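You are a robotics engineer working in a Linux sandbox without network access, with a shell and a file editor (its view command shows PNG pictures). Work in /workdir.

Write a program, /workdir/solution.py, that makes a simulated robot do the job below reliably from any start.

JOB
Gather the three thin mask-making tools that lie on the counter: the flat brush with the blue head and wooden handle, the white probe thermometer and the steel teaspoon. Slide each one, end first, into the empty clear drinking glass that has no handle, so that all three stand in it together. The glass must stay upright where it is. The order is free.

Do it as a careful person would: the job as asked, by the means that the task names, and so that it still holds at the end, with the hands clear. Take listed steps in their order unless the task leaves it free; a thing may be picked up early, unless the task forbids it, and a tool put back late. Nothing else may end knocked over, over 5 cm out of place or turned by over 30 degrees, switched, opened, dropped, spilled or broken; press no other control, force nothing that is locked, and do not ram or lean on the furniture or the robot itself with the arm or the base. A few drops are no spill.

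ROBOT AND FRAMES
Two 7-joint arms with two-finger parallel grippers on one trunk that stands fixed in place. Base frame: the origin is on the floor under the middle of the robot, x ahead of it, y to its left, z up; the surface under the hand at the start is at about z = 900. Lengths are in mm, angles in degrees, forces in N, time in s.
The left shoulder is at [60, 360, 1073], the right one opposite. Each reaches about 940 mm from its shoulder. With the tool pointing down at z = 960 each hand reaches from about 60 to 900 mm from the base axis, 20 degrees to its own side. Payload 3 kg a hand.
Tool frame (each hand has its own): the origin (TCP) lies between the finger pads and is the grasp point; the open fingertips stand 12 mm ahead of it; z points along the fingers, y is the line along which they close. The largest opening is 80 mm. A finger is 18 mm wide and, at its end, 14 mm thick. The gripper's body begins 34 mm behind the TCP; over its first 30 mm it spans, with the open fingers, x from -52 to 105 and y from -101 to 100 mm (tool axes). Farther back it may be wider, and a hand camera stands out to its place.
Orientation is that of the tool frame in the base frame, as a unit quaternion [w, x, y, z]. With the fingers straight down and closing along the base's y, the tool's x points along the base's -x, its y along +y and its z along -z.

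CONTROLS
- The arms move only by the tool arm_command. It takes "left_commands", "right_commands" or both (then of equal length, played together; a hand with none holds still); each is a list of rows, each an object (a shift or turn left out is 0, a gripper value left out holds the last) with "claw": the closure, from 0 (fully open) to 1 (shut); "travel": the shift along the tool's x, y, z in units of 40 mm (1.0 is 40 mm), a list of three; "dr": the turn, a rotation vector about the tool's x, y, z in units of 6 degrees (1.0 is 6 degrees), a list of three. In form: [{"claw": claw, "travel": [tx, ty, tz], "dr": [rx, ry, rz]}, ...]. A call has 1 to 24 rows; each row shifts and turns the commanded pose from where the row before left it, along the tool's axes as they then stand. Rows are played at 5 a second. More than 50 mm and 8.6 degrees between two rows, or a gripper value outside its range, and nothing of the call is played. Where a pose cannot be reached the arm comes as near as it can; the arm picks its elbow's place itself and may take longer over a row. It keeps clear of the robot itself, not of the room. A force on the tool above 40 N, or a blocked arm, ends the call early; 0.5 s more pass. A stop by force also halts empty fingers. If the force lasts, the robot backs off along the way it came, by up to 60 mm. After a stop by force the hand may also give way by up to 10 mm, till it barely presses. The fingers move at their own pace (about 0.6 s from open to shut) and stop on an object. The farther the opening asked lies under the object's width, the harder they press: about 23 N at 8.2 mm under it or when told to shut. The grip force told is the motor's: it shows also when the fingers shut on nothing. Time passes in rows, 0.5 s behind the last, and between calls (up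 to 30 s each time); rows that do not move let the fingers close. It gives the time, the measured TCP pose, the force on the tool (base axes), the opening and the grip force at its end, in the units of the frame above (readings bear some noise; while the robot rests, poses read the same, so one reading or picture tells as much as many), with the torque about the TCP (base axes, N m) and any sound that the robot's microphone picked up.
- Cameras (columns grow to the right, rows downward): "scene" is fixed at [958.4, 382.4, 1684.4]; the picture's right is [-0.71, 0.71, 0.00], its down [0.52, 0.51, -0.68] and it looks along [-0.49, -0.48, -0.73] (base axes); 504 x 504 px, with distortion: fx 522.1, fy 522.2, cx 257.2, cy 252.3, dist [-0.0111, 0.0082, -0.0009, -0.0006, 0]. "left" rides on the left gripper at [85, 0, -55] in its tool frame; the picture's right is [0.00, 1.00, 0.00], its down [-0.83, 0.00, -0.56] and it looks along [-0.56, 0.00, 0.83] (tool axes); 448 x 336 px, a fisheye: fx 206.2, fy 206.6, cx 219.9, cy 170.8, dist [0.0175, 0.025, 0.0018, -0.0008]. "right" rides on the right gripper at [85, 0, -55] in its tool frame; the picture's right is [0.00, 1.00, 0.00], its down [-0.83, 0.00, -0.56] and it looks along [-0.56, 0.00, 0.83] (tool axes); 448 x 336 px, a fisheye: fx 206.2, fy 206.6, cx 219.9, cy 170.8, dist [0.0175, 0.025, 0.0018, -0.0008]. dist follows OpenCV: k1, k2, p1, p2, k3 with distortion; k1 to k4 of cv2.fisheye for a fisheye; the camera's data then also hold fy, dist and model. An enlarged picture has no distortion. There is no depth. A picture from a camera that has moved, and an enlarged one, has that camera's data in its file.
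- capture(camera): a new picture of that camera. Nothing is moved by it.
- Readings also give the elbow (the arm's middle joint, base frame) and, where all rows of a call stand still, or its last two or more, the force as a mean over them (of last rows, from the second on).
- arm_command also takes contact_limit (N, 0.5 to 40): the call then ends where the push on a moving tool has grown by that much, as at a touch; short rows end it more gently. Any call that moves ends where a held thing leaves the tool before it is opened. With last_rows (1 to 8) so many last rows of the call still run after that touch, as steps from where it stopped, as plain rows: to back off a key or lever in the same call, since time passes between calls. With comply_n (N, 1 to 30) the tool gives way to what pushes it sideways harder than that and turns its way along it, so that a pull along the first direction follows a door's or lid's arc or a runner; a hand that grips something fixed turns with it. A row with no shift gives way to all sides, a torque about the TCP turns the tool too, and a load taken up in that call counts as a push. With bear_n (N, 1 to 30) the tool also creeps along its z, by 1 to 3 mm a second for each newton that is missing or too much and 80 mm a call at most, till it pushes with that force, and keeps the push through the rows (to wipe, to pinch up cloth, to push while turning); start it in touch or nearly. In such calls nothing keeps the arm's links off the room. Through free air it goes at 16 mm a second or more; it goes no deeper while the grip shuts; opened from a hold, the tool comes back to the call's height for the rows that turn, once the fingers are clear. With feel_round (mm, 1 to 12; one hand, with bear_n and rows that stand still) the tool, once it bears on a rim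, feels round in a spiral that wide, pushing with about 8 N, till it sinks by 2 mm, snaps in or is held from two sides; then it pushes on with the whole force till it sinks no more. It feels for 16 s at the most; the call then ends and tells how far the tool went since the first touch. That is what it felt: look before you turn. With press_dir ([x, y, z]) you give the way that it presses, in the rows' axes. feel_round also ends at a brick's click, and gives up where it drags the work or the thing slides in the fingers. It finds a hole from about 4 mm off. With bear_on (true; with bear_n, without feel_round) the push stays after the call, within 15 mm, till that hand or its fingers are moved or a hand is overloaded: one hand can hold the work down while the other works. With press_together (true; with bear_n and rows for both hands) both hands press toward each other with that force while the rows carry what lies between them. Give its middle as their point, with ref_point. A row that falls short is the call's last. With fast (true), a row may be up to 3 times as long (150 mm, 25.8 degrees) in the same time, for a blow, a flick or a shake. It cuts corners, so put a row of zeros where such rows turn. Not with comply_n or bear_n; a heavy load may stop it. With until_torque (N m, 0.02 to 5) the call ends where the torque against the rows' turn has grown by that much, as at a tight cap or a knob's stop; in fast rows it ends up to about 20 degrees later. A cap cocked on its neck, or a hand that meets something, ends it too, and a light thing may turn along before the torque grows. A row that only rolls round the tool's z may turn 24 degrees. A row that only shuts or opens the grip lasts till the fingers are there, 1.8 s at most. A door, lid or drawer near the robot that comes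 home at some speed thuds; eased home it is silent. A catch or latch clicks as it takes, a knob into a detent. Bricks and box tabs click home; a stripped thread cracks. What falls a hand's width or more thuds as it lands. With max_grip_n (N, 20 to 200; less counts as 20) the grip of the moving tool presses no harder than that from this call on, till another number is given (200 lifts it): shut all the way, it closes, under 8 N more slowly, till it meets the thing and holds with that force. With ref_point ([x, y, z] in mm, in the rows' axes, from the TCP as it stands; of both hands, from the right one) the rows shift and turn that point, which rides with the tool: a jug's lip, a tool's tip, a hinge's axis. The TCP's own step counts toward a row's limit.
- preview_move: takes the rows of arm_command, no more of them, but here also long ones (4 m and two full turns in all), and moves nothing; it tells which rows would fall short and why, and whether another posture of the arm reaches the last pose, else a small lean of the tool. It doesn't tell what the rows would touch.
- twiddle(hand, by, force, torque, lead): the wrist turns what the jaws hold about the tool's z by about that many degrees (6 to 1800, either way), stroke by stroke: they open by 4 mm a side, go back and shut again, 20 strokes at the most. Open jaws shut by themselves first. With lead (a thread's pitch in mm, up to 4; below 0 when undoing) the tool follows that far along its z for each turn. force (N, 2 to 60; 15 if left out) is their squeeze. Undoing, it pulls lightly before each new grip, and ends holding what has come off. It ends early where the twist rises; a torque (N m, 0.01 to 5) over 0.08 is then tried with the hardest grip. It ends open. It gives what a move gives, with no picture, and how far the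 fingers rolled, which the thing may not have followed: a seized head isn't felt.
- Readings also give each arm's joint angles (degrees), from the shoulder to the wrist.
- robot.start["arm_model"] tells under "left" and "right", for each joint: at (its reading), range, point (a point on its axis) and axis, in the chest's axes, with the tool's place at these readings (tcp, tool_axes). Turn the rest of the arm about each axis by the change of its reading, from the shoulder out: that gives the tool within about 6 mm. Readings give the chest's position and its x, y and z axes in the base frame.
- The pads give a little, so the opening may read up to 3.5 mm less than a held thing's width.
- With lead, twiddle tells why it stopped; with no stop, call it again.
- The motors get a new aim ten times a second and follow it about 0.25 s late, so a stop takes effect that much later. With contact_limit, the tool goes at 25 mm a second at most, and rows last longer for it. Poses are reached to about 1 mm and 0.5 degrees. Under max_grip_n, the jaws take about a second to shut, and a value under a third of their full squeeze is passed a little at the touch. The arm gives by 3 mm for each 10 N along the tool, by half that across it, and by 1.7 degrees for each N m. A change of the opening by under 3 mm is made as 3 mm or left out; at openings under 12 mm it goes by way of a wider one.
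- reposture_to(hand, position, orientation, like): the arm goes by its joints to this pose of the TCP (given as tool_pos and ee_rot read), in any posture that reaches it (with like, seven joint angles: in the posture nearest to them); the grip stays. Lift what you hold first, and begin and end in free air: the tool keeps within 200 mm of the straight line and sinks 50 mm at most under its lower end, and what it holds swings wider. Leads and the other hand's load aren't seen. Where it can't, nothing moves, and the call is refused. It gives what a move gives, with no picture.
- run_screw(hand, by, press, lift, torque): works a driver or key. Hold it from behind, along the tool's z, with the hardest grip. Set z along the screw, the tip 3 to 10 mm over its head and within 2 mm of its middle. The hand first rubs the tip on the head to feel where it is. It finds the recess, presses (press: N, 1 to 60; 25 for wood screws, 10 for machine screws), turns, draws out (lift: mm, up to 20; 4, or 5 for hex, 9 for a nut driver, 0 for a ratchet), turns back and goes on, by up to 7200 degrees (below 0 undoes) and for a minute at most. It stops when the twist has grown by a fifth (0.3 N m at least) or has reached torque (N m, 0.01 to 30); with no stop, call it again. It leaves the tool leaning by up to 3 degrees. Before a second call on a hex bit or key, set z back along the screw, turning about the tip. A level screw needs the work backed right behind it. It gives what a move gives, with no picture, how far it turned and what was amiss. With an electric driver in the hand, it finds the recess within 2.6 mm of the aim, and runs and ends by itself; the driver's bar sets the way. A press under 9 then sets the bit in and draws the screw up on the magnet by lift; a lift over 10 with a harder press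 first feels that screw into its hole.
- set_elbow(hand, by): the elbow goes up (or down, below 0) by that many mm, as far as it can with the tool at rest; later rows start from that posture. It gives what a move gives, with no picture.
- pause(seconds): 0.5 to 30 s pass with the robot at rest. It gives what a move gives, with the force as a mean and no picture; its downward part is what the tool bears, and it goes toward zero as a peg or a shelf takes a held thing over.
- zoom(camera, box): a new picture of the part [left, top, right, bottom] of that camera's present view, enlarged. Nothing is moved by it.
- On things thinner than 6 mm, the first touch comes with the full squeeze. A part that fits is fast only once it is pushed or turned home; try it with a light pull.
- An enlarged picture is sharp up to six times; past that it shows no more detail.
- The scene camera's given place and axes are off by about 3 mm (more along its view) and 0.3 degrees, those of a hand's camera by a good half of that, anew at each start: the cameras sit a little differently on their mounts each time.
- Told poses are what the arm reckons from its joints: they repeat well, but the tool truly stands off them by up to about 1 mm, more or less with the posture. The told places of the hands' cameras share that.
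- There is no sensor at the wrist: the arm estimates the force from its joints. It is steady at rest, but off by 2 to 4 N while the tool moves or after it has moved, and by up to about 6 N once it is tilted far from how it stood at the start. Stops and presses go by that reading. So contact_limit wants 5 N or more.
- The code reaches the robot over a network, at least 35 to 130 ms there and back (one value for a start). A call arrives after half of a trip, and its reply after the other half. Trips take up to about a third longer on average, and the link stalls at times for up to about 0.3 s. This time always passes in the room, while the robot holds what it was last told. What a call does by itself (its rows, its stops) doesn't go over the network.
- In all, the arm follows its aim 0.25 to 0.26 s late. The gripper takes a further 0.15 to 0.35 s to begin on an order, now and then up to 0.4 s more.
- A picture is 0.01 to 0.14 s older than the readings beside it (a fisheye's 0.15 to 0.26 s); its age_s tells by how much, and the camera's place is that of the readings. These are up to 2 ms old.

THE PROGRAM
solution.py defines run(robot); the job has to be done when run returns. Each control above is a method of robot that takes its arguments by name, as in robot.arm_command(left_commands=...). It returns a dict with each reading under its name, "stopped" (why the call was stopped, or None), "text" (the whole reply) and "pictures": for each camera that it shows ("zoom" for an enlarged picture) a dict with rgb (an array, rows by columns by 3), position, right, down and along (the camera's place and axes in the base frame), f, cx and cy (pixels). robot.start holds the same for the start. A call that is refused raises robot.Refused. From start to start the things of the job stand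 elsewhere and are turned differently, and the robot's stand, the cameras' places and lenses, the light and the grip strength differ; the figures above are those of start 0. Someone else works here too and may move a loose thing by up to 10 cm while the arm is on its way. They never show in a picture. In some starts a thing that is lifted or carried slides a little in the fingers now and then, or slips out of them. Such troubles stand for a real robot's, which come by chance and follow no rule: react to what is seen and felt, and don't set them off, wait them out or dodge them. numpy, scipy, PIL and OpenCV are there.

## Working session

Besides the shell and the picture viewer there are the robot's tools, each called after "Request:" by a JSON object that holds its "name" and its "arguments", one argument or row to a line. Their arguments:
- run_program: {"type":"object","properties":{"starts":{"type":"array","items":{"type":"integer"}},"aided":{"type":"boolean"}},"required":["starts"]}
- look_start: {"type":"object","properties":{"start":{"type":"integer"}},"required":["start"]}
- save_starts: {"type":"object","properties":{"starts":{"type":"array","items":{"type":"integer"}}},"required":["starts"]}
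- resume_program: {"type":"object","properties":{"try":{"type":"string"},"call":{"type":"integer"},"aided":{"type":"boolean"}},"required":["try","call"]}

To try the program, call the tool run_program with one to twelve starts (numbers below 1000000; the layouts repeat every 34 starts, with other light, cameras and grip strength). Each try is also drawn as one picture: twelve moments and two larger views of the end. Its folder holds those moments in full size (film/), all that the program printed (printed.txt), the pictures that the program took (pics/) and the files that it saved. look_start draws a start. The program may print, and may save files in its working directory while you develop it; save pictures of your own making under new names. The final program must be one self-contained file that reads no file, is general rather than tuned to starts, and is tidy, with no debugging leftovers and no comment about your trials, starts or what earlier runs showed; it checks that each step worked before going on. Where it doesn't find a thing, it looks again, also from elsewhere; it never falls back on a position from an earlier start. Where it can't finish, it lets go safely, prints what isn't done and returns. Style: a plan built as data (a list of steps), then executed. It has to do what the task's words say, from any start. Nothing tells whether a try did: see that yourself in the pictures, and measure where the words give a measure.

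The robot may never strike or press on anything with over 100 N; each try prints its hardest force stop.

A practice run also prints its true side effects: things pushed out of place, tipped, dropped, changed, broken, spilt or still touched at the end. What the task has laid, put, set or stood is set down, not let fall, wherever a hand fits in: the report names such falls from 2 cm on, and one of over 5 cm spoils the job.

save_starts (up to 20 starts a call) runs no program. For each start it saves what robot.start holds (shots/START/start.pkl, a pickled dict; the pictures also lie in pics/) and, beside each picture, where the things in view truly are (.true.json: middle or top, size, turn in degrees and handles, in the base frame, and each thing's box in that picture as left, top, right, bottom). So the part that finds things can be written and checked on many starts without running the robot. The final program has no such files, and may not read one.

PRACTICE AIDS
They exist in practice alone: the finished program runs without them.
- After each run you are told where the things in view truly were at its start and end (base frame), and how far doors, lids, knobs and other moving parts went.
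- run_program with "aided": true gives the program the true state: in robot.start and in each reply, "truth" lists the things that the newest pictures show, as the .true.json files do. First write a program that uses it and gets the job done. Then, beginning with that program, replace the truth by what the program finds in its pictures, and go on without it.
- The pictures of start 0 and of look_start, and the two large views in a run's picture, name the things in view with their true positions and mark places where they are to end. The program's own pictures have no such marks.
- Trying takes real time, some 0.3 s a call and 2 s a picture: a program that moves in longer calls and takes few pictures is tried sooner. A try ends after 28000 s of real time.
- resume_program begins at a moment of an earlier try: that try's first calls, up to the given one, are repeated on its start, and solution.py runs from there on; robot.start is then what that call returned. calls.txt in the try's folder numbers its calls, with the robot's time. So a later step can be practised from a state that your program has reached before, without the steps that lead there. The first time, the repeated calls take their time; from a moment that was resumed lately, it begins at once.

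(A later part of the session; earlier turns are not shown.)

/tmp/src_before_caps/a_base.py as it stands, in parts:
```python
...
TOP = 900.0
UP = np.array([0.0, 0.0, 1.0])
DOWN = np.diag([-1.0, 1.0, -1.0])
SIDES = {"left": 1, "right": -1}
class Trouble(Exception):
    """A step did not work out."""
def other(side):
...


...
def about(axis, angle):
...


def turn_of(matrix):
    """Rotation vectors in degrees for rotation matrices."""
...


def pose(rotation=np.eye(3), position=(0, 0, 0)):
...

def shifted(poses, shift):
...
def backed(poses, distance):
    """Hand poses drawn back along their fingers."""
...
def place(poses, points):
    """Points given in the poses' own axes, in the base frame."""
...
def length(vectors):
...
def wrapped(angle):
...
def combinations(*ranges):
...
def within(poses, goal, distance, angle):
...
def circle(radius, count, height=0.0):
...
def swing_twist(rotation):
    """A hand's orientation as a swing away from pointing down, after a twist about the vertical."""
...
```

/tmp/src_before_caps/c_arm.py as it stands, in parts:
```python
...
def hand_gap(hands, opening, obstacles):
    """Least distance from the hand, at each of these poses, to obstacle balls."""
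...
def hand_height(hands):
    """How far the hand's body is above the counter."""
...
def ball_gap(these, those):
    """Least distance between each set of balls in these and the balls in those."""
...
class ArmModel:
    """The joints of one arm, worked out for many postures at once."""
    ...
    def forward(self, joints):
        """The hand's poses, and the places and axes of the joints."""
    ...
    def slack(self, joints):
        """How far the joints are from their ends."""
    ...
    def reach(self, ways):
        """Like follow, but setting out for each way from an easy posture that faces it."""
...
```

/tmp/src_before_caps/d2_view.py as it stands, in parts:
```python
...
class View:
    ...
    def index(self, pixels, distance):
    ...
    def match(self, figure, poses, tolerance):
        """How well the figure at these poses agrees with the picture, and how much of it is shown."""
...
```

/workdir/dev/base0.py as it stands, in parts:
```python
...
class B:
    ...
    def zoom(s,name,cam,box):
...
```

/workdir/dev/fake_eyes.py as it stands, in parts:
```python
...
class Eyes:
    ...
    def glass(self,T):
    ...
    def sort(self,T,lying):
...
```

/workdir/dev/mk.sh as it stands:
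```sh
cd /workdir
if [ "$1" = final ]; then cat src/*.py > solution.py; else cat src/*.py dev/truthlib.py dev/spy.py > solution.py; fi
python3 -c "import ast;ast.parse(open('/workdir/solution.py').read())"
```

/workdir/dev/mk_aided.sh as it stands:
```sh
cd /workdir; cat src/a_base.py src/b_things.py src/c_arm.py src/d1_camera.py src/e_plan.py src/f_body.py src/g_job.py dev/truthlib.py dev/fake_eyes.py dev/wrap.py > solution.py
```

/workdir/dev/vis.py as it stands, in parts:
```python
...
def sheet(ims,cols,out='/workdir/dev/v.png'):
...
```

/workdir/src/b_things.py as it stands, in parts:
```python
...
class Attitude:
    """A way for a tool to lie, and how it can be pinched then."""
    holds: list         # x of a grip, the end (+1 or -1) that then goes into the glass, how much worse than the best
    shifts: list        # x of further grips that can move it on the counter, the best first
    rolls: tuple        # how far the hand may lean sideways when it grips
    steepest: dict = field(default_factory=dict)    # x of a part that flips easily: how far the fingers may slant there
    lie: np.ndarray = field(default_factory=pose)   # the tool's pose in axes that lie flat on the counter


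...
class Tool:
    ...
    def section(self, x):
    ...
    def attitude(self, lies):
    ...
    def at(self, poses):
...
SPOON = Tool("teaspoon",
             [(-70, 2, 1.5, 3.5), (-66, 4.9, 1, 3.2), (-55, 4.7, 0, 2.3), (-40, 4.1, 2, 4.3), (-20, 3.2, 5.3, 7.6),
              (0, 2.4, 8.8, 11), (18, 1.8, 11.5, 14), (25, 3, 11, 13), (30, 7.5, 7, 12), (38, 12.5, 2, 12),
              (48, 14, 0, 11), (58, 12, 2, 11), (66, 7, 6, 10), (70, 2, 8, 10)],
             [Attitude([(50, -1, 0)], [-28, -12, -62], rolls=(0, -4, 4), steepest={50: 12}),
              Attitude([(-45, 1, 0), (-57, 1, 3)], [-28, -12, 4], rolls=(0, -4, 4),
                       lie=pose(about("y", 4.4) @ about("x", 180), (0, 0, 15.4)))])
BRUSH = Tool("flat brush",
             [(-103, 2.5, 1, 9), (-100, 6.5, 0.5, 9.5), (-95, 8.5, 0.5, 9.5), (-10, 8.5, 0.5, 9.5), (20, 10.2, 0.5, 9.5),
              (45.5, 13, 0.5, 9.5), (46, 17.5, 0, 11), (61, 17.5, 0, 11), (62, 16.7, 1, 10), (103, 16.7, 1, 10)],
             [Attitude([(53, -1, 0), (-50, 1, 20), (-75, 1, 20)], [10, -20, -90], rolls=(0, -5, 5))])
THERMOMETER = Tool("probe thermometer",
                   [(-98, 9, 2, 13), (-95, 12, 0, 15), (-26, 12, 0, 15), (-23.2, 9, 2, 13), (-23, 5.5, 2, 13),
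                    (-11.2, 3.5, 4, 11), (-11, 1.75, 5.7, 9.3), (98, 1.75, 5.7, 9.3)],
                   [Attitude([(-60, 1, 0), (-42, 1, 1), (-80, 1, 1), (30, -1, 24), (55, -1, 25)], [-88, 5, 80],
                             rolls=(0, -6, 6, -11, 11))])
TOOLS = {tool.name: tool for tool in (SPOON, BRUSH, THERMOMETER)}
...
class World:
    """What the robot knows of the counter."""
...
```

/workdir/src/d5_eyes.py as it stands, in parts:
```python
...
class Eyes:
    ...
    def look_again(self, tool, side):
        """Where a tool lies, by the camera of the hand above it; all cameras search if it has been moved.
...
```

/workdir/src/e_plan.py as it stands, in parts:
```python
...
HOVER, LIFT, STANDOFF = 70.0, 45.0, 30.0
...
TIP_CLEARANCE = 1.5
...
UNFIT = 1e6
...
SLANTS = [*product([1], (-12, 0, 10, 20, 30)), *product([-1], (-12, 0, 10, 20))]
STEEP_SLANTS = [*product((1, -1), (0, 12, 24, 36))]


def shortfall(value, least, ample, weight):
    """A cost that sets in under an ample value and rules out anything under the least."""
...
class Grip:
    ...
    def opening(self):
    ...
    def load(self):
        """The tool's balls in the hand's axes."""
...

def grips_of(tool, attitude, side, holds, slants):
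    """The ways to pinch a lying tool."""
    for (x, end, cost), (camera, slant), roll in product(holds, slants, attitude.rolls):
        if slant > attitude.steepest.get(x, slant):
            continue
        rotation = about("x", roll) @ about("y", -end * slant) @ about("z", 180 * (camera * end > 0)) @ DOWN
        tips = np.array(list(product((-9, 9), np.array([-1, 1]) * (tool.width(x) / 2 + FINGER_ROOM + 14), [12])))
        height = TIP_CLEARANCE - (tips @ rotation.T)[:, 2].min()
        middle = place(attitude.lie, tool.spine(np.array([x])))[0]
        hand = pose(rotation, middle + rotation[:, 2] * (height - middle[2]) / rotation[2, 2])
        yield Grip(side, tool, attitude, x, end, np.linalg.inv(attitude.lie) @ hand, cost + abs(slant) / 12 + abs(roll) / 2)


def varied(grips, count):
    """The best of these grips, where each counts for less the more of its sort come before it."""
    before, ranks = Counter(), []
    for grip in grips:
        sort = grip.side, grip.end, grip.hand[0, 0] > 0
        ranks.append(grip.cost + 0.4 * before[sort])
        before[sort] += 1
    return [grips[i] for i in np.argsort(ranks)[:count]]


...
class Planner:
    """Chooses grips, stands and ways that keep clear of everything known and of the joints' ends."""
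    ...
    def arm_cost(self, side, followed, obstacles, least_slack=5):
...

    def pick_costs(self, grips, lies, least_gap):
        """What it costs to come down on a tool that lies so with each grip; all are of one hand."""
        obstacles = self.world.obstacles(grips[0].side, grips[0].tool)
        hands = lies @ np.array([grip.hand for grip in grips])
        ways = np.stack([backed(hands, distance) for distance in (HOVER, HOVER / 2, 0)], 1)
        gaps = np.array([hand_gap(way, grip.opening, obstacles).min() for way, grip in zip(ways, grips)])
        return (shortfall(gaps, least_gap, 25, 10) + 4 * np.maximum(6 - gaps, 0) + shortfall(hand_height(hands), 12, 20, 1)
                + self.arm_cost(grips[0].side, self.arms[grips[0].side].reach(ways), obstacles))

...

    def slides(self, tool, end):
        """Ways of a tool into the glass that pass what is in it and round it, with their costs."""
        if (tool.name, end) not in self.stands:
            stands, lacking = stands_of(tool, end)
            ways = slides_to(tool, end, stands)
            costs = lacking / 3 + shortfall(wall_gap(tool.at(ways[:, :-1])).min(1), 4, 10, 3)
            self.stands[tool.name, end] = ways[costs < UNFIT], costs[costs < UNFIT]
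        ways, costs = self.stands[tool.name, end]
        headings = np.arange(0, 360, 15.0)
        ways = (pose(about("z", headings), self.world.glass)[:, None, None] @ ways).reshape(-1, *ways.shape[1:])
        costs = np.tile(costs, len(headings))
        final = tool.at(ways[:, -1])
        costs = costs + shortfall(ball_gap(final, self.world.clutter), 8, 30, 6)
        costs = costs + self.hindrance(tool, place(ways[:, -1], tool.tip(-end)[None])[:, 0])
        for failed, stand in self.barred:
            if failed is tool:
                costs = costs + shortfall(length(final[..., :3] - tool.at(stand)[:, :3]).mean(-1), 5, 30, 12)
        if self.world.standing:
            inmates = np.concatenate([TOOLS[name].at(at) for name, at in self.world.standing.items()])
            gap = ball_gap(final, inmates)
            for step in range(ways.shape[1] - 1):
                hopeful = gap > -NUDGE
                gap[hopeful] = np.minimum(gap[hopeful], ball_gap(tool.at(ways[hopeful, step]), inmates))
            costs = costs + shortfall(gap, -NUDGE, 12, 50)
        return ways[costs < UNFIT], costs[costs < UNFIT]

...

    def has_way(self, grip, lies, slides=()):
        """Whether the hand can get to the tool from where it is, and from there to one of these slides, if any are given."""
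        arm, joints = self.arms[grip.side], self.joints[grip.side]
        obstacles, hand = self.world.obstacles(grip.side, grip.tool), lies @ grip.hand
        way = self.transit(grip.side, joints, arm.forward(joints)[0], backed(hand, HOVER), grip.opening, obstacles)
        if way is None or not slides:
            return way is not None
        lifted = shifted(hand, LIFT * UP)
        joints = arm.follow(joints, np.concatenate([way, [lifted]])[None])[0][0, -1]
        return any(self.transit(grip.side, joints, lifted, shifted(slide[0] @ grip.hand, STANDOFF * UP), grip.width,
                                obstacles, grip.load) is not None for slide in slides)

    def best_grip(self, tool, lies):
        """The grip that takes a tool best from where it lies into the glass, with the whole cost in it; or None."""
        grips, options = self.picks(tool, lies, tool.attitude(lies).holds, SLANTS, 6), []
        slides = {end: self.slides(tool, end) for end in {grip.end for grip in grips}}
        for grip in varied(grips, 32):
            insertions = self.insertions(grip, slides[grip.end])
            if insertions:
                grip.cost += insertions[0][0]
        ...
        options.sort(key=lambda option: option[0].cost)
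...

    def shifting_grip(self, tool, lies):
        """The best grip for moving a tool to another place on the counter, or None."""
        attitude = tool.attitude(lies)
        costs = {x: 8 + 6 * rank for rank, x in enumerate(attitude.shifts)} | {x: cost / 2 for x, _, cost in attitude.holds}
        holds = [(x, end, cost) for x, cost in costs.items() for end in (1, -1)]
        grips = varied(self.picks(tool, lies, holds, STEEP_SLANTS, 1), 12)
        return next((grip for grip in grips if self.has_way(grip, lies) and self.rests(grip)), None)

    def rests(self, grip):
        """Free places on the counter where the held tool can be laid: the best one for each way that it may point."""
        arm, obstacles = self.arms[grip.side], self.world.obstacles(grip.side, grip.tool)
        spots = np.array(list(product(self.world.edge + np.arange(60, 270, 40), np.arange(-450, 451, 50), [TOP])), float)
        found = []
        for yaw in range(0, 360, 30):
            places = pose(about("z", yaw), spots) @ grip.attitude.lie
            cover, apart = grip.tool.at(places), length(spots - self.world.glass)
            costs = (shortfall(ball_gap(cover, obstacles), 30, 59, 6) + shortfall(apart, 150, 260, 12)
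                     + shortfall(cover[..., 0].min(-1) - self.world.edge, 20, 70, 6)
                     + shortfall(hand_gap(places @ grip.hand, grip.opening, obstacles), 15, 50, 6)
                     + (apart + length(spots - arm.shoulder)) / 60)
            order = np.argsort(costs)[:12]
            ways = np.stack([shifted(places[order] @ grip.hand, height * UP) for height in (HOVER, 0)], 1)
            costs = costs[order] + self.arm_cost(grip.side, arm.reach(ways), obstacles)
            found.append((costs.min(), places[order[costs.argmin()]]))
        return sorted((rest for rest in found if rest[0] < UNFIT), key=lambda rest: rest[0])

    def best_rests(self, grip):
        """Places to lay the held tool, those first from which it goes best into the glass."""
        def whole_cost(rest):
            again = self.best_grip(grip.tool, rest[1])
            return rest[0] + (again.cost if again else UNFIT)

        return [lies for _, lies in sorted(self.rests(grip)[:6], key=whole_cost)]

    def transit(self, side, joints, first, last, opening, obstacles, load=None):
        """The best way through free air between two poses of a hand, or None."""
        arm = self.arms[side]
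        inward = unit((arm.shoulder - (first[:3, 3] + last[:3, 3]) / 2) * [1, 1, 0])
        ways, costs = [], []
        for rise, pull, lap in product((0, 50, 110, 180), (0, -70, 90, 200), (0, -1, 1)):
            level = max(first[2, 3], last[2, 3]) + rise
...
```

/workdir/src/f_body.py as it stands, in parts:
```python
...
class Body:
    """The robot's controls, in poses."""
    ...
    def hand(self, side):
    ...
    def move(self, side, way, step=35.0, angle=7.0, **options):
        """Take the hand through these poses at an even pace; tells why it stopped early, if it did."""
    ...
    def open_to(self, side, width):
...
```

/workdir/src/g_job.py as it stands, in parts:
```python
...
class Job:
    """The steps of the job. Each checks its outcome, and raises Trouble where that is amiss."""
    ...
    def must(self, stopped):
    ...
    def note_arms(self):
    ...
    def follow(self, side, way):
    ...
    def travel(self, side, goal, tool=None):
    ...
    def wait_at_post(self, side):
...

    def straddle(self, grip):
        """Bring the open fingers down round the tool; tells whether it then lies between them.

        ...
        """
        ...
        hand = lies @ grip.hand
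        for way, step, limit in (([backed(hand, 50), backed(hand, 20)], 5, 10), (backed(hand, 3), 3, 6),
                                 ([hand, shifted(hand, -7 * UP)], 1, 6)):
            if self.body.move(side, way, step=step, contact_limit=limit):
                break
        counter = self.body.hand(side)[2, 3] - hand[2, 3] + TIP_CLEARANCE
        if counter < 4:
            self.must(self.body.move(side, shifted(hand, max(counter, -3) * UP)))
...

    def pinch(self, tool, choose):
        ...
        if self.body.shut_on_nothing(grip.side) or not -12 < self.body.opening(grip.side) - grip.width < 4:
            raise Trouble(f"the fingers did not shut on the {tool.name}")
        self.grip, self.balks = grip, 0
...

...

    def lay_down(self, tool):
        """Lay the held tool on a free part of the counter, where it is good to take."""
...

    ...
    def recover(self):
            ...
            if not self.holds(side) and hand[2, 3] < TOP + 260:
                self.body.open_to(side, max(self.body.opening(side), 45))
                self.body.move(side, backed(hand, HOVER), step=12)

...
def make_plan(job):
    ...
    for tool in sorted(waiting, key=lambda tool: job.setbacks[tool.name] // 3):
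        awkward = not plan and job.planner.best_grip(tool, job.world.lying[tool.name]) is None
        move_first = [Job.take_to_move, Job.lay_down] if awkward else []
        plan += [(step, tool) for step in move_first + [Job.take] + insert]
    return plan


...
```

View /workdir/dev/v.png

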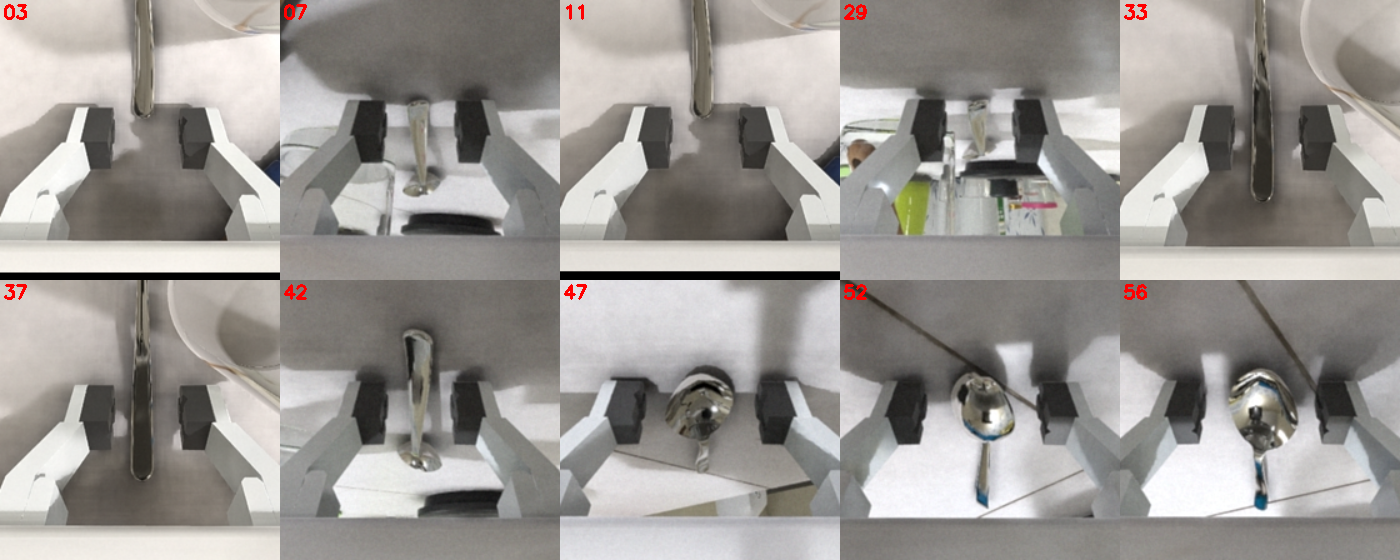

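```bash
cd /workdir; cat > dev/t30.py <<'E'
import glob,re,sys
for f in sorted(glob.glob('/workdir/runs/0*_start*/printed.txt')):
    run=f.split('/')[3]
    if int(run[:3])<int(sys.argv[1]): continue
    L=[l for l in open(f) if l.strip()]; out=[]; cur=None
    for l in L:
        t=re.match(r'\s*(\d+) ',l); t=t and int(t.group(1))
        if 'straddled True' in l: cur=[re.search(r'(teasp|flat |probe)',l).group(1)[0].upper(),t,'']; out.append(cur)
        elif cur and 'look_at_held' in l and not cur[2]:
            m=re.search(r'x=(-?\d+) end=(-?\d) cam=(-?\d)',l); cur[2]=(m.group(1) if m.group(1) not in('50','53','-60') else '')+('b' if m.group(3)=='-1' else ' ')
        elif cur and 'STOP' in l and 'left the tool' in l: cur.append(f'!{t-cur[1]}s'); cur=None
        elif cur and ('slipped out' in l): cur.append('!'); cur=None
        elif cur and 'did not shut' in l: cur.append('x'); cur=None
    if any(len(c)>3 for c in out): print(run,' '.join(c[0]+c[2].strip()+''.join(c[3:]) for c in out))
    elif out: print(run[4:],end=' ok; ')
E
python3 dev/t30.py 10; grep -l . runs/021_start62/*.txt; python3 - <<'E'
import pickle
for s in (0,28): 
    st=pickle.load(open(f'/workdir/shots/{s}/start.pkl','rb')); print([k for k in st], st['text'][:200] if 'text' in st else '')
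E
```

```text
start39 ok; start34 ok; start35 ok; start36 ok; start37 ok; 015_start38 T F!4s F P!4s P-42
start40 ok; start41 ok; start42 ok; start46 ok; 016_start47 T F!5s F P
start48 ok; 016_start49 T-25b T!14s T!18s Fb Pb T-25b!37s
016_start50 T!19s T F P
start49 ok; start43 ok; start44 ok; start45 ok; start46 ok; start51 ok; 019_start52 T!11s T-12b!37s T F Pb!9s P-42
start53 ok; 020_start54 T!5s T-57b Fb P
020_start55 T F!3s Fb P
start56 ok; 020_start57 T!10s T-57b Fb Pb
start58 ok; 021_start59 T F!12s F!4s F P
021_start60 T!4s T-57b F-75b P-80b
start61 ok; 021_start62 Tb!9s T!12s Tx F!4s Fb P-80
start63 ok; start64 ok; 023_start62 Tx Tx Tx F!4s F-50b P-80 Pb Tx T T T-28 T!15s T!3s T T-28 T-12
028_start62 Tx Tx Tx Fb P-80 Tx Tx T-28!36s T-28b!39s Tb!28s Tx Tb!27s
runs/021_start62/calls.txt
runs/021_start62/printed.txt
runs/021_start62/touch.txt
['stopped', 'text', 'time_s', 'left_tool_pos', 'left_ee_rot', 'left_wrist_force', 'left_torque', 'left_gripper_width', 'left_gripper_force', 'left_joint angles', 'left_elbow', 'right_tool_pos', 'right_ee_rot', 'right_wrist_force', 'right_torque', 'right_gripper_width', 'right_gripper_force', 'right_joint angles', 'right_elbow', 'chest position', 'chest axes', 'pictures', 'arm_model'] time_s: 0.0
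left_tool_pos: [518.9, 106.2, 1236.0]
left_ee_rot: [0.0, 0.001, 1.0, 0.0]
left_wrist_force: [0.0, 0.0, 0.0]
left_torque: [0.0, 0.0, 0.0]
left_gripper_width: 80.2
left_gripper_force: 0.2
le
['stopped', 'text', 'time_s', 'left_tool_pos', 'left_ee_rot', 'left_wrist_force', 'left_torque', 'left_gripper_width', 'left_gripper_force', 'left_joint angles', 'left_elbow', 'right_tool_pos', 'right_ee_rot', 'right_wrist_force', 'right_torque', 'right_gripper_width', 'right_gripper_force', 'right_joint angles', 'right_elbow', 'chest position', 'chest axes', 'pictures', 'arm_model'] time_s: 0.0
left_tool_pos: [613.1, 209.6, 1246.4]
left_ee_rot: [0.0, 0.0, 1.0, 0.0]
left_wrist_force: [0.0, 0.0, 0.0]
left_torque: [0.0, 0.0, 0.0]
left_gripper_width: 80.1
left_gripper_force: 0.1
left
```

```bash
cd /workdir; cat > dev/x_drag.py <<'E'

np.set_printoptions(precision=0,suppress=True,linewidth=200)
def run(robot):
    body=Body(robot); T={}
    def see(side):
        for c in ('scene',side):
            for t in robot.zoom(camera=c,box=[0,0,330,330]).get('truth') or []: T[t['name']]=t
    for t in robot.start['truth']: T[t['name']]=t
    arms={s:ArmModel(robot.start,s) for s in SIDES}
    # tool, x, yaw offset, slant, drag (tool axes), force
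    tests=[(SPOON,-45,0,0,(-40,0),6),(SPOON,-45,40,25,(0,40),6),(SPOON,48,0,25,(40,0),6),(SPOON,48,60,0,(0,-40),6),(SPOON,-10,0,25,(-30,0),6),(SPOON,-58,-30,25,(30,0),6),
           (BRUSH,-80,0,25,(0,40),6),(BRUSH,85,30,0,(0,-30),6),(THERMOMETER,-60,0,25,(0,30),6),(THERMOMETER,60,20,0,(-30,0),6),(THERMOMETER,60,0,25,(0,-30),6)]
    last=None
    for tool,x,yaw,slant,drag,force in tests:
        t=T[tool.name]; lies=pose(about('z',t['yaw']),[*t['centre'][:2],TOP]); side='left' if lies[1,3]>0 else 'right'
        if last and last!=side: body.move(last,pose(DOWN,(520,330*SIDES[last],1250)))
        last=side
        top=place(lies,np.array([[x,0,tool.section(x)[2]]]))[0]
        best=None
        for flip in (0,180):
            for sg in (1,-1):
                R=about('z',t['yaw']+yaw+flip)@about('y',sg*slant)@DOWN
                edge=np.array([[9,0,12],[-9,0,12]])@R.T; edge=edge[edge[:,2].argmin()] if slant else edge.mean(0)
                H=pose(R,top-edge); j,miss=arms[side].reach(np.stack([shifted(H,60*UP),H])[None]); sc=arms[side].slack(j).min()-miss[0]*5-0.3*length(turn_of(R.T@DOWN))+(0 if hand_height(H)>10 else -500)
                if best is None or sc>best[0]: best=(sc,H)
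        H=best[1]
        body.open_to(side,0)
        s=body.move(side,[shifted(body.hand(side),(1180-body.hand(side)[2,3])*UP),shifted(H,(1180-H[2,3])*UP),shifted(H,15*UP)])
        s1=body.move(side,shifted(H,-8*UP),step=1,contact_limit=6); z1=body.hand(side)[2,3]-H[2,3]; see(side); mid=dict(T[tool.name])
        d=lies[:3,:2]@drag; H0=body.hand(side)
        s2=body.move(side,shifted(H0,d),step=4,bear_n=force,press_dir=(-H0[2,:3]).tolist()); H1=body.hand(side); F=body.reading[side+'_wrist_force']
        body.move(side,shifted(H1,90*UP),step=12); see(side); u=T[tool.name]; l2=pose(about('z',u['yaw']),[*u['centre'][:2],TOP])
        p=np.array([[x,0,0.]]); print(tool.name[:5],x,yaw,slant,'|',s,bool(s1),f'z{z1:.1f} tilt{mid["tilt"]}',s2,'hand',(H1-H0)[:3,3]@lies[:3,:3],'F',np.array(F),'point',((place(l2,p)-place(lies,p))[0]@lies[:3,:3])[:2],'turn',round(wrapped(u['yaw']-t['yaw'])),'tilt',u['tilt'])
E
cat src/a_base.py src/b_things.py src/c_arm.py src/f_body.py dev/x_drag.py > solution.py; python3 - <<'E'
import json
for s in (0,1,4,6,10,15):
    T={}
    for c in ['scene','left','right']:
        for t in json.load(open(f'/workdir/shots/{s}/pics/000_{c}.true.json'))['things']: T.setdefault(t['name'],t)
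    print(s,[(n[:5],T[n]['centre'][:2],T[n]['yaw']) for n in ('tumbler','teaspoon','flat brush','probe thermometer')])
E
```

```text
0 [('tumbl', [790.0, -89.0], 34.0), ('teasp', [607.0, 169.0], 11.0), ('flat ', [616.0, -39.0], -168.0), ('probe', [618.0, -366.0], -28.0)]
1 [('tumbl', [835.0, 110.0], 88.0), ('teasp', [583.0, 443.0], -5.0), ('flat ', [672.0, -5.0], 75.0), ('probe', [622.0, -225.0], -22.0)]
4 [('tumbl', [746.0, 39.0], 22.0), ('teasp', [611.0, 232.0], 7.0), ('flat ', [628.0, -40.0], -81.0), ('probe', [722.0, -285.0], -145.0)]
6 [('tumbl', [792.0, 14.0], -128.0), ('teasp', [619.0, 412.0], 137.0), ('flat ', [632.0, -70.0], -39.0), ('probe', [787.0, -349.0], -44.0)]
10 [('tumbl', [878.0, -14.0], 104.0), ('teasp', [707.0, 258.0], 3.0), ('flat ', [653.0, -138.0], 81.0), ('probe', [861.0, -283.0], -79.0)]
15 [('tumbl', [847.0, -32.0], -101.0), ('teasp', [608.0, 215.0], -85.0), ('flat ', [687.0, 10.0], -58.0), ('probe', [683.0, -364.0], 17.0)]
```

Request:
{"name": "run_program", "arguments": {
  "starts": [10],
  "aided": true
}}

```text
start 10: the program ran to its end; ended at 249 s after 118 calls; force stops 0; side effects: none; picture: runs/029_start10/film.png
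truly, at the start (base frame, mm): flat brush middle [653.0, -138.0, 906.0], turned 81.0 degrees; tumbler middle [878.0, -14.0, 946.0], turned 104.0 degrees; probe thermometer middle [861.0, -283.0, 907.0], turned -79.0 degrees; teaspoon middle [707.0, 258.0, 907.0], turned 3.0 degrees; blender lid middle [905.0, 250.0, 922.0], turned -90.0 degrees
truly, at the end (base frame, mm): flat brush middle [653.0, -144.0, 906.0], turned 65.0 degrees; tumbler middle [878.0, -14.0, 946.0], turned 104.0 degrees; probe thermometer middle [838.0, -260.0, 907.0], turned -90.0 degrees; teaspoon middle [724.0, 249.0, 907.0], turned -3.0 degrees; inner ring knob middle [971.0, -394.0, 958.0], turned to 0.0 degrees (shut 0.0, open 150.0); blender jug middle [1019.0, -165.0, 1011.0], turned -19.0 degrees; gas stove middle [1121.0, -572.0, 964.0], turned -96.0 degrees; outer ring knob middle [941.0, -692.0, 958.0], turned to 0.0 degrees (shut 0.0, open 150.0)
truly, parts that move: left cupboard door turns from 0 (shut) to 108 (open) degrees: 0 at the start, 0 to 0 on the way, 0 at the end; blender speed dial turns from 0 (shut) to 100 (open) degrees: 0 at the start, 0 to 0 on the way, 0 at the end; inner ring knob turns from 0 (shut) to 150 (open) degrees: 0 at the start, 0 to 0 on the way, 0 at the end; right cupboard door turns from 0 (shut) to 108 (open) degrees: 0 at the start, 0 to 0 on the way, 0 at the end; outer ring knob turns from 0 (shut) to 150 (open) degrees: 0 at the start, 0 to 0 on the way, 0 at the end
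teasp -45 0 0 | None True z2.2 tilt1 None hand [-40.   0.  -2.] F [ 3. -3.  8.] point [-28.  -1.] turn 0 tilt 0
teasp -45 40 25 | None True z0.4 tilt5 None hand [-0. 39. -0.] F [ 2. -2.  6.] point [ 0. 39.] turn -6 tilt 5
teasp 48 0 25 | None True z-0.6 tilt4 None hand [41.  1. -1.] F [ 0. -3.  6.] point [40.  1.] turn 0 tilt 5
teasp 48 60 0 | None True z0.0 tilt3 None hand [ -0. -39.  -1.] F [1. 1. 9.] point [ -1. -38.] turn 0 tilt 5
teasp -10 0 25 | None True z1.1 tilt5 None hand [-30.  -0.  -2.] F [ 5. -2.  6.] point [-20.   0.] turn -1 tilt 0
teasp -58 -30 25 | None True z0.8 tilt3 None hand [30.  1. -0.] F [-0. -0.  6.] point [30. -2.] turn 1 tilt 5
flat  -80 0 25 | None True z-0.2 tilt0 None hand [ 0. 39. -0.] F [ 6. -1.  6.] point [-0. 31.] turn -11 tilt 0
flat  85 30 0 | None True z0.6 tilt1 None hand [ -0. -29.  -0.] F [-5.  0.  5.] point [ -1. -25.] turn -5 tilt 0
probe -60 0 25 | the arm fell short True z21.8 tilt0 the arm fell short hand [ 2.  9. -6.] F [1. 2. 1.] point [0. 0.] turn 0 tilt 0
probe 60 20 0 | the arm fell short True z1.1 tilt0 None hand [-29.   0.  -3.] F [ 3. -3.  6.] point [-30.  -0.] turn 0 tilt 0
probe 60 0 25 | the arm fell short False z-3.6 tilt3 None hand [  0. -29.  -0.] F [4. 1. 7.] point [  2. -29.] turn -11 tilt 0
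```

```bash
cd /workdir; export OMP_NUM_THREADS=1 OPENBLAS_NUM_THREADS=1; cp -r src dev/src_bak2; python3 - <<'E'
def edit(p,*pairs):
    s=open(p).read()
    for a,b in pairs:
        assert s.count(a)==1,(p,a,s.count(a))
        s=s.replace(a,b)
    open(p,'w').write(s)
def cut(p,a,b,new):
    s=open(p).read(); i=s.index(a); j=s.index(b,i); open(p,'w').write(s[:i]+new+s[j:])
edit('src/b_things.py',
 ("    shifts: list        # x of further grips that can move it on the counter, the best first\n",""),
 ("[-28, -12, -62], ",""),("[-28, -12, 4], ",""),("[10, -20, -90], ",""),(" [-88, 5, 80],",""))
p='src/e_plan.py'
edit(p,("STEEP_SLANTS = [*product((1, -1), (0, 12, 24, 36))]\n",""),
 ("def grips_of(tool, attitude, side, holds, slants):","def grips_of(tool, attitude, side, holds):"),
 ("product(holds, slants, attitude.rolls)","product(holds, SLANTS, attitude.rolls)"),
 ("self.picks(tool, lies, tool.attitude(lies).holds, SLANTS, 6)","self.picks(tool, lies, tool.attitude(lies).holds)"),
 ("def varied(grips, count):",'''def presses_of(tool, attitude):
    """Poses of a hand, in a lying tool's axes, whose shut fingers press on it with their ends or with an edge across it."""
    for x, yaw, slant in product(np.linspace(12 - tool.half, tool.half - 12, 5), range(0, 360, 30), (0, -18, 18, -36, 36)):
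        if slant == 0 or yaw % 180 != 90:
            rotation = about("z", yaw) @ about("y", slant) @ DOWN
            top = max(place(attitude.lie, np.array([(x, 0, z) for z in tool.section(x)[1:]])), key=lambda point: point[2])
            yield np.linalg.inv(attitude.lie) @ pose(rotation, top - rotation @ (-9 * np.sign(slant), 0, 12))


def varied(grips, count):'''))
cut(p,"    def pick_costs(","    def slides(",'''    def landing_costs(self, side, tool, hands, openings):
        """What it costs to come down on a tool to each of these poses of the hand."""
        obstacles = self.world.obstacles(side, tool)
        ways = np.stack([backed(hands, distance) for distance in (HOVER, HOVER / 2, 0)], 1)
        gaps = np.array([hand_gap(way, opening, obstacles).min() for way, opening in zip(ways, openings)])
        return (shortfall(gaps, 6, 25, 10) + shortfall(hand_height(hands), 12, 20, 1)
                + self.arm_cost(side, self.arms[side].reach(ways), obstacles))

    def picks(self, tool, lies, holds):
        """The grips that can take a tool that lies so, the best first."""
        grips = []
        for side in SIDES:
            options = list(grips_of(tool, tool.attitude(lies), side, holds))
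            hands, openings = lies @ np.array([grip.hand for grip in options]), [grip.opening for grip in options]
            for grip, cost in zip(options, self.landing_costs(side, tool, hands, openings)):
                grip.cost += cost + 3 * self.failures[grip.kind] + max(0, -SIDES[side] * lies[1, 3] - 100) / 40
            grips += [grip for grip in options if grip.cost < UNFIT]
        return sorted(grips, key=lambda grip: grip.cost)

''')
cut(p,"    def has_way(","    def best_grip(",'''    def way_down(self, side, tool, hand, opening):
        """The hand's way from where it is to over a tool, ready to come down to this pose; or None."""
        joints, obstacles = self.joints[side], self.world.obstacles(side, tool)
        return self.transit(side, joints, self.arms[side].forward(joints)[0], backed(hand, HOVER), opening, obstacles)

    def has_way(self, grip, lies, slides=()):
        """Whether the hand can get to the tool, and from there to one of these slides, if any are given."""
        side, hand = grip.side, lies @ grip.hand
        way = self.way_down(side, grip.tool, hand, grip.opening)
        if way is None or not slides:
            return way is not None
        lifted = shifted(hand, LIFT * UP)
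        joints = self.arms[side].follow(self.joints[side], np.concatenate([way, [lifted]])[None])[0][0, -1]
        return any(self.transit(side, joints, lifted, shifted(slide[0] @ grip.hand, STANDOFF * UP), grip.width,
                                self.world.obstacles(side, grip.tool), grip.load) is not None for slide in slides)

''')
cut(p,"    def shifting_grip(","    def best_rests(",'''    def shifting_grip(self, tool, lies):
        """The best grip for moving a tool to another place on the counter, or None."""
        holds = [(x, end, cost / 4) for x, _, cost in tool.attitude(lies).holds for end in (1, -1)]
        grips = varied(self.picks(tool, lies, holds), 12)
        return next((grip for grip in grips if self.has_way(grip, lies) and self.rests(grip)), None)

    def crowding(self, tool, places):
        """How badly these places on the counter suit a tool that is to be picked up."""
        cover, middles = tool.at(places), places[:, :3, 3]
        apart = length(middles - self.world.glass)
        reach = np.min([length(middles - arm.shoulder) for arm in self.arms.values()], 0)
        return (shortfall(ball_gap(cover, self.world.obstacles(tool=tool)), 8, 59, 20) + shortfall(apart, 0, 260, 60)
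                + shortfall(cover[..., 0].min(-1) - self.world.edge, 20, 70, 6) + (apart + reach) / 60)

    def best_drag(self, tool, lies):
        """The side, the hand's pose and the shift that best slide a tool to where it has more room; or None."""
        shifts = np.concatenate([circle(distance, 24) for distance in (50, 90, 130)])
        paths = np.array([0, 0.1, 0.25, 0.5, 0.75, 1])[:, None] * shifts[:, None]
        gaps = ball_gap(tool.at(shifted(lies, paths)), self.world.obstacles(tool=tool))
        costs = self.crowding(tool, shifted(lies, shifts)) + UNFIT * (gaps.min(1) < min(gaps[0, 0], 5) - 2)
        paths, costs = paths[np.argsort(costs)[:16]], np.sort(costs)[:16]
        hands, options = lies @ np.array(list(presses_of(tool, tool.attitude(lies)))), []
        for side in SIDES:
            obstacles = self.world.obstacles(side, tool)
            own = (self.landing_costs(side, tool, hands, np.zeros(len(hands))) + length(swing_twist(hands[:, :3, :3])[0]) / 12
                   + UNFIT * (hands[:, 0, 3] < self.world.edge + 25))
            for i in np.argsort(own)[:16]:
                ways = shifted(hands[i], paths)
                ways = np.concatenate([ways, backed(ways[:, -1:], HOVER)], 1)
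                whole = (own[i] + costs + shortfall(hand_gap(ways, 0, obstacles).min(1), 5, 25, 10)
                         + self.arm_cost(side, self.arms[side].reach(ways), obstacles))
                options.append((whole.min(), side, hands[i], paths[whole.argmin(), -1]))
        return next(((side, hand, shift) for cost, side, hand, shift in sorted(options, key=lambda option: option[0])
                     if cost < UNFIT and self.way_down(side, tool, hand, 0) is not None), None)

    def rests(self, grip):
        """Free places on the counter where the held tool can be laid: the best one for each way that it may point."""
        arm, obstacles = self.arms[grip.side], self.world.obstacles(grip.side, grip.tool)
        spots = combinations(self.world.edge + np.arange(60, 270, 40), np.arange(-450, 451, 50), [TOP])
        found = []
        for yaw in range(0, 360, 30):
            places = pose(about("z", yaw), spots) @ grip.attitude.lie
            costs = (self.crowding(grip.tool, places) + length(spots - arm.shoulder) / 120
                     + shortfall(hand_gap(places @ grip.hand, grip.opening, obstacles), 15, 50, 6))
            order = np.argsort(costs)[:12]
            ways = np.stack([shifted(places[order] @ grip.hand, height * UP) for height in (HOVER, 0)], 1)
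            costs = costs[order] + self.arm_cost(grip.side, arm.reach(ways), obstacles)
            found.append((costs.min(), places[order[costs.argmin()]]))
        return sorted((rest for rest in found if rest[0] < UNFIT), key=lambda rest: rest[0])

''')
p='src/g_job.py'
edit(p,("""            raise Trouble(f"the fingers did not shut on the {tool.name}")""","""            self.body.open_to(grip.side, grip.opening)
            raise Trouble(f"the fingers did not shut on the {tool.name}")"""),
 ("""                self.body.open_to(side, max(self.body.opening(side), 45))\n""",""),
 ("    def lay_down(self, tool):",'''    def drag(self, tool):
        """Slide a tool that is too hemmed in to be pinched to where it has more room, under the shut fingertips."""
        self.note_arms()
        planned = self.world.lying[tool.name]
        drag = self.planner.best_drag(tool, planned)
        if drag is None:
            raise Trouble(f"no hand can get at the {tool.name} where it lies")
        side, hand, shift = drag
        self.wait_at_post(other(side))
        self.body.open_to(side, 0)
        self.travel(side, backed(hand, HOVER), tool)
        lies = self.eyes.look_again(tool, side)
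        if not within(lies, planned, 9, 6):
            raise Trouble(f"the {tool.name} does not lie where it was seen")
        hand = lies @ np.linalg.inv(planned) @ hand
        if self.touch_down(side, hand) > 8:
            raise Trouble(f"the fingers were held up over the {tool.name}")
        hand = self.body.hand(side)
        self.must(self.body.move(side, shifted(hand, shift), step=6, bear_n=6, press_dir=(-hand[2, :3]).tolist()))
        self.must(self.body.move(side, backed(self.body.hand(side), HOVER), step=12))
        self.world.lying[tool.name] = shifted(lies, shift)
        if within(self.eyes.look_again(tool, side), lies, 15, 10):
            raise Trouble(f"the {tool.name} did not slide along")

    def lay_down(self, tool):'''),
 ("    def straddle(self, grip):",'''    def touch_down(self, side, hand):
        """Lower the fingers, ever more slowly, to this pose or a little past it; tells how far above it they touch."""
        for way, step, limit in (([backed(hand, 50), backed(hand, 20)], 5, 10), (backed(hand, 3), 3, 6),
                                 ([hand, shifted(hand, -7 * UP)], 1, 6)):
            if self.body.move(side, way, step=step, contact_limit=limit):
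                break
        return self.body.hand(side)[2, 3] - hand[2, 3]

    def straddle(self, grip):'''),
 ("""        for way, step, limit in (([backed(hand, 50), backed(hand, 20)], 5, 10), (backed(hand, 3), 3, 6),
                                 ([hand, shifted(hand, -7 * UP)], 1, 6)):
            if self.body.move(side, way, step=step, contact_limit=limit):
                break
        counter = self.body.hand(side)[2, 3] - hand[2, 3] + TIP_CLEARANCE
""","""        counter = self.touch_down(side, hand) + TIP_CLEARANCE
"""))
cut(p,"        awkward = not plan","    return plan\n",'''        lies = job.world.lying[tool.name]
        if not plan and job.planner.best_grip(tool, lies) is None:
            if job.planner.shifting_grip(tool, lies) is None:
                return [(Job.drag, tool)]
            plan += [(Job.take_to_move, tool), (Job.lay_down, tool)]
        plan += [(step, tool) for step in [Job.take] + insert]
''')
E
sh dev/mk.sh; cd dev; cat > t31.py <<'E'
# drops right beside the glass: grip, shift or drag?   usage: seed count
from vis import *
np.set_printoptions(precision=0,suppress=True,linewidth=200)
rng=np.random.default_rng(int(sys.argv[1])); R={}
fs=sorted(glob.glob('/workdir/runs/01[5-9]_start*/log*_inspect_glass.pkl')+glob.glob('/workdir/runs/02[01]_start*/log*_inspect_glass.pkl'))
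fs=[f for f in fs if int(f.split('/log')[1][:2])<20]
for i in range(int(sys.argv[2])):
    while True:
        f=fs[rng.integers(len(fs))]; d=pickle.load(open(f,'rb')); s=int(f.split('start')[1].split('/')[0])%34; w=World(**d['after'])
        if w.lying: break
    tool=[t for t in TOOLS.values() if t.name in w.lying][0]; P=Planner(pickle.load(open(f'/workdir/shots/{s}/start.pkl','rb')),w)
    for side in SIDES: w.idle_arm[other(side)]=P.arms[side].cover(d['joints'][side]); P.joints[side]=d['joints'][side]
    low=w.obstacles(tool=tool); low=low[low[:,2]-low[:,3]<TOP+20]
    while True:
        a,r=rng.uniform(0,6.283),rng.uniform(38,110); att=tool.attitudes[rng.integers(len(tool.attitudes))]
        lies=pose(about('z',rng.uniform(0,360)),w.glass+[r*np.cos(a),r*np.sin(a),0])@att.lie
        if r*np.cos(a)<50 and ball_gap(tool.at(lies)[None],low)[0]>0 and lies[0,3]>w.edge+20 and length(tool.at(lies)[:,:2]-w.glass[:2]).min()>37: break
    out=''
    for k in range(4):
        w.lying[tool.name]=lies
        if P.shifting_grip(tool,lies): out+='g'; break
        dr=P.best_drag(tool,lies)
        if dr is None: out+='-'; pickle.dump((s,vars(w),P.joints,tool.name),open(f'/workdir/dev/none_{sys.argv[1]}_{i}.pkl','wb')); break
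        out+='d'; lies=shifted(lies,dr[2])
    R.setdefault(tool.name[:5]+('F' if lies[2,2]<0 else ''),Counter())[out]+=1
for k,v in R.items(): print(k,dict(v))
print(round(time.process_time()),'s')
E
rm -f none_*; (python3 t31.py 1 80 > a.txt 2>&1 & python3 t31.py 2 80 > b.txt 2>&1; wait); cat a.txt b.txt; ls none_*
python3 - <<'E'
from vis import *
np.set_printoptions(precision=2,suppress=True)
for H in list(presses_of(SPOON,SPOON.attitudes[0]))[:5]: print(place(H,np.array([[9,0,12],[-9,0,12.]])).ravel())
E
```

```text
probe {'g': 17, '-': 1}
teasp {'g': 5, 'dg': 12, '-': 1}
flat  {'g': 27, 'dg': 1, '-': 1}
teaspF {'dg': 6, 'g': 9}
113 s
teasp {'dg': 6, 'g': 7, 'dddd': 1, '-': 1}
probe {'g': 29}
flat  {'g': 22, 'dg': 1, 'ddg': 1}
teaspF {'dg': 6, 'g': 5, 'ddg': 1}
128 s
none_1_27.pkl
none_1_49.pkl
none_1_57.pkl
none_2_70.pkl
[-67.     0.     2.55 -49.     0.     2.55]
[-58.     0.     2.55 -40.88   0.     8.11]
[-75.12   0.     8.11 -58.     0.     2.55]
[-58.     0.     2.55 -43.44   0.    13.13]
[-72.56   0.    13.13 -58.     0.     2.55]
```

```bash
cd /workdir/dev; export OMP_NUM_THREADS=1 OPENBLAS_NUM_THREADS=1; cat > t32.py <<'E'
from vis import *
np.set_printoptions(precision=0,suppress=True,linewidth=200); ims=[]
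for f in sorted(glob.glob('none_*.pkl')):
    s,w,J,name=pickle.load(open(f,'rb')); w=World(**w); tool=TOOLS[name]; lies=w.lying[name]; P=Planner(pickle.load(open(f'/workdir/shots/{s}/start.pkl','rb')),w); P.joints=J
    shifts=np.concatenate([circle(d,24) for d in (50,90,130)]); paths=np.array([0,.1,.25,.5,.75,1])[:,None]*shifts[:,None]
    gaps=ball_gap(tool.at(shifted(lies,paths)),w.obstacles(tool=tool)); ok=gaps.min(1)>=min(gaps[0,0],5)-2; cr=P.crowding(tool,shifted(lies,shifts))
    hands=lies@np.array(list(presses_of(tool,tool.attitude(lies))))
    print(f,name[:5],'free paths',ok.sum(),'with room',(ok&(cr<UNFIT)).sum(),'landings',[(P.landing_costs(sd,tool,hands,np.zeros(len(hands)))<UNFIT).sum() for sd in SIDES],P.best_drag(tool,lies) is not None)
    im=np.full((330,330,3),255,np.uint8); px=lambda p:(int(165-(p[1]-w.glass[1])*.55),int(165-(p[0]-w.glass[0])*.55))
    O=w.obstacles(tool=tool)
    for b in O[np.argsort(O[:,2])]: g=int(np.clip(220-(b[2]-TOP),0,220)); cv2.circle(im,px(b),max(1,int(b[3]*.55)),(g,g,g),-1)
    for b in tool.at(lies): cv2.circle(im,px(b),max(1,int(b[3]*.55)),(0,0,255),-1)
    cv2.line(im,px((w.edge,-900)),px((w.edge,900)),(255,0,0)); ims.append(im)
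sheet(ims,4)
E
python3 t32.py
```

```text
none_1_27.pkl teasp free paths 25 with room 22 landings [np.int64(0), np.int64(0)] False
none_1_49.pkl flat  free paths 0 with room 0 landings [np.int64(1), np.int64(0)] False
none_1_57.pkl probe free paths 23 with room 20 landings [np.int64(0), np.int64(0)] False
none_2_70.pkl teasp free paths 32 with room 30 landings [np.int64(0), np.int64(0)] False
```

View /workdir/dev/v.png

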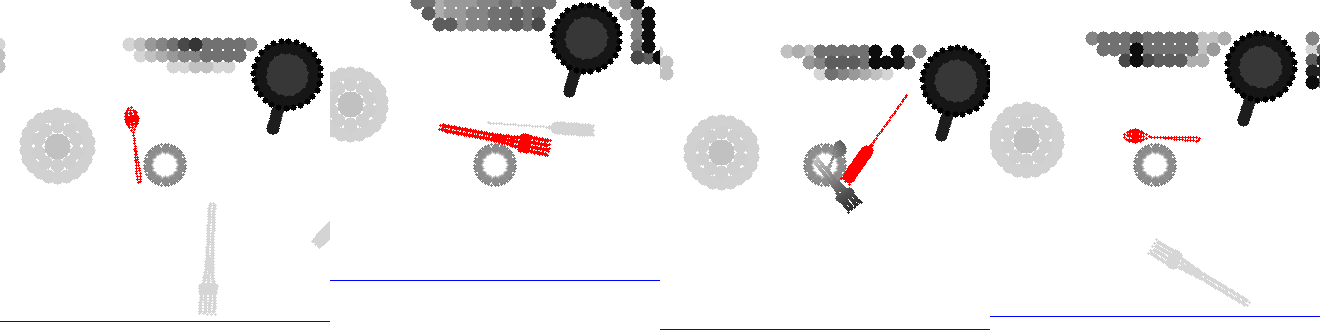

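```bash
cd /workdir; export OMP_NUM_THREADS=1 OPENBLAS_NUM_THREADS=1; python3 - <<'E'
p='src/e_plan.py'; s=open(p).read(); i=s.index("def presses_of"); j=s.index("def varied")
s=s[:i]+'''def presses_of(tool, attitude):
    """Poses of a hand, in a lying tool's axes, whose shut fingers press on it with their ends or with an edge across it."""
    for x in np.linspace(12 - tool.half, tool.half - 12, 5):
        top = max(place(attitude.lie, np.array([(x, 0, z) for z in tool.section(x)[1:]])), key=lambda point: point[2])
        for yaw, slant in product(range(15, 360, 30), (0, -18, 18, -34, 34, -48, 48)):
            rotation = about("z", yaw) @ about("y", slant) @ DOWN
            yield np.linalg.inv(attitude.lie) @ pose(rotation, top - rotation @ (-9 * np.sign(slant), 0, 12))


'''+s[j:]
open(p,'w').write(s)
E
cd dev; python3 t32.py; rm -f none_*; (python3 t31.py 3 80 > a.txt 2>&1 & python3 t31.py 2 80 > b.txt 2>&1; wait); cat a.txt b.txt; cd ..; sh dev/mk.sh; tail -12 runs/028_start62/calls.txt | head -3; awk '$2>1286 && $2<1292' runs/028_start62/calls.txt
```

```text
none_1_27.pkl teasp free paths 25 with room 22 landings [np.int64(0), np.int64(0)] False
none_1_49.pkl flat  free paths 0 with room 0 landings [np.int64(0), np.int64(3)] False
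none_1_57.pkl probe free paths 23 with room 20 landings [np.int64(0), np.int64(1)] False
none_2_70.pkl teasp free paths 32 with room 30 landings [np.int64(0), np.int64(0)] False
flat  {'g': 33, 'dg': 3}
teaspF {'g': 4, 'dg': 8, 'dddd': 1, 'dddg': 1, 'd-': 1, 'ddg': 1}
probe {'g': 15}
teasp {'dg': 3, 'g': 8, 'ddg': 1, '-': 1}
122 s
teasp {'dg': 6, 'g': 7, 'dddd': 1, '-': 1}
probe {'g': 29}
flat  {'g': 22, 'dg': 1, 'ddg': 1}
teaspF {'dg': 6, 'g': 5, 'ddg': 1}
133 s
692 1492.0 s zoom
693 1492.5 s zoom
694 1493.0 s zoom
580 1289.4 s arm_command
581 1291.0 s pause
```

Request:
{"name": "resume_program", "arguments": {
  "try": "021_start62",
  "call": 88,
  "aided": true
}}

```text
start 62: the program ran to its end; ended at 875 s after 284 calls; force stops 0; side effects: teaspoon was dropped, not set down; picture: runs/030_start62/film.png
truly, at the start (base frame, mm): flat brush middle [682.0, -149.0, 906.0], turned 2.0 degrees; tumbler middle [714.0, -61.0, 946.0], turned 27.0 degrees; probe thermometer middle [865.0, -145.0, 907.0], turned 86.0 degrees; teaspoon middle [705.0, 219.0, 907.0], turned -149.0 degrees
truly, at the end (base frame, mm): flat brush middle [826.0, -73.0, 999.0], turned -43.0 degrees; tumbler middle [794.0, -58.0, 946.0], turned 24.0 degrees; probe thermometer middle [787.0, -90.0, 991.0], turned 101.0 degrees; teaspoon middle [788.0, -44.0, 966.0], turned -76.0 degrees
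truly, parts that move: blender speed dial turns from 0 (shut) to 100 (open) degrees: 0 at the start, 0 to 0 on the way, 0 at the end; left cupboard door turns from 0 (shut) to 108 (open) degrees: 0 at the start, 0 to 0 on the way, 0 at the end; right cupboard door turns from 0 (shut) to 108 (open) degrees: 0 at the start, 0 to 0 on the way, 0 at the end; inner ring knob turns from 0 (shut) to 150 (open) degrees: 0 at the start, 0 to 0 on the way, 0 at the end
```

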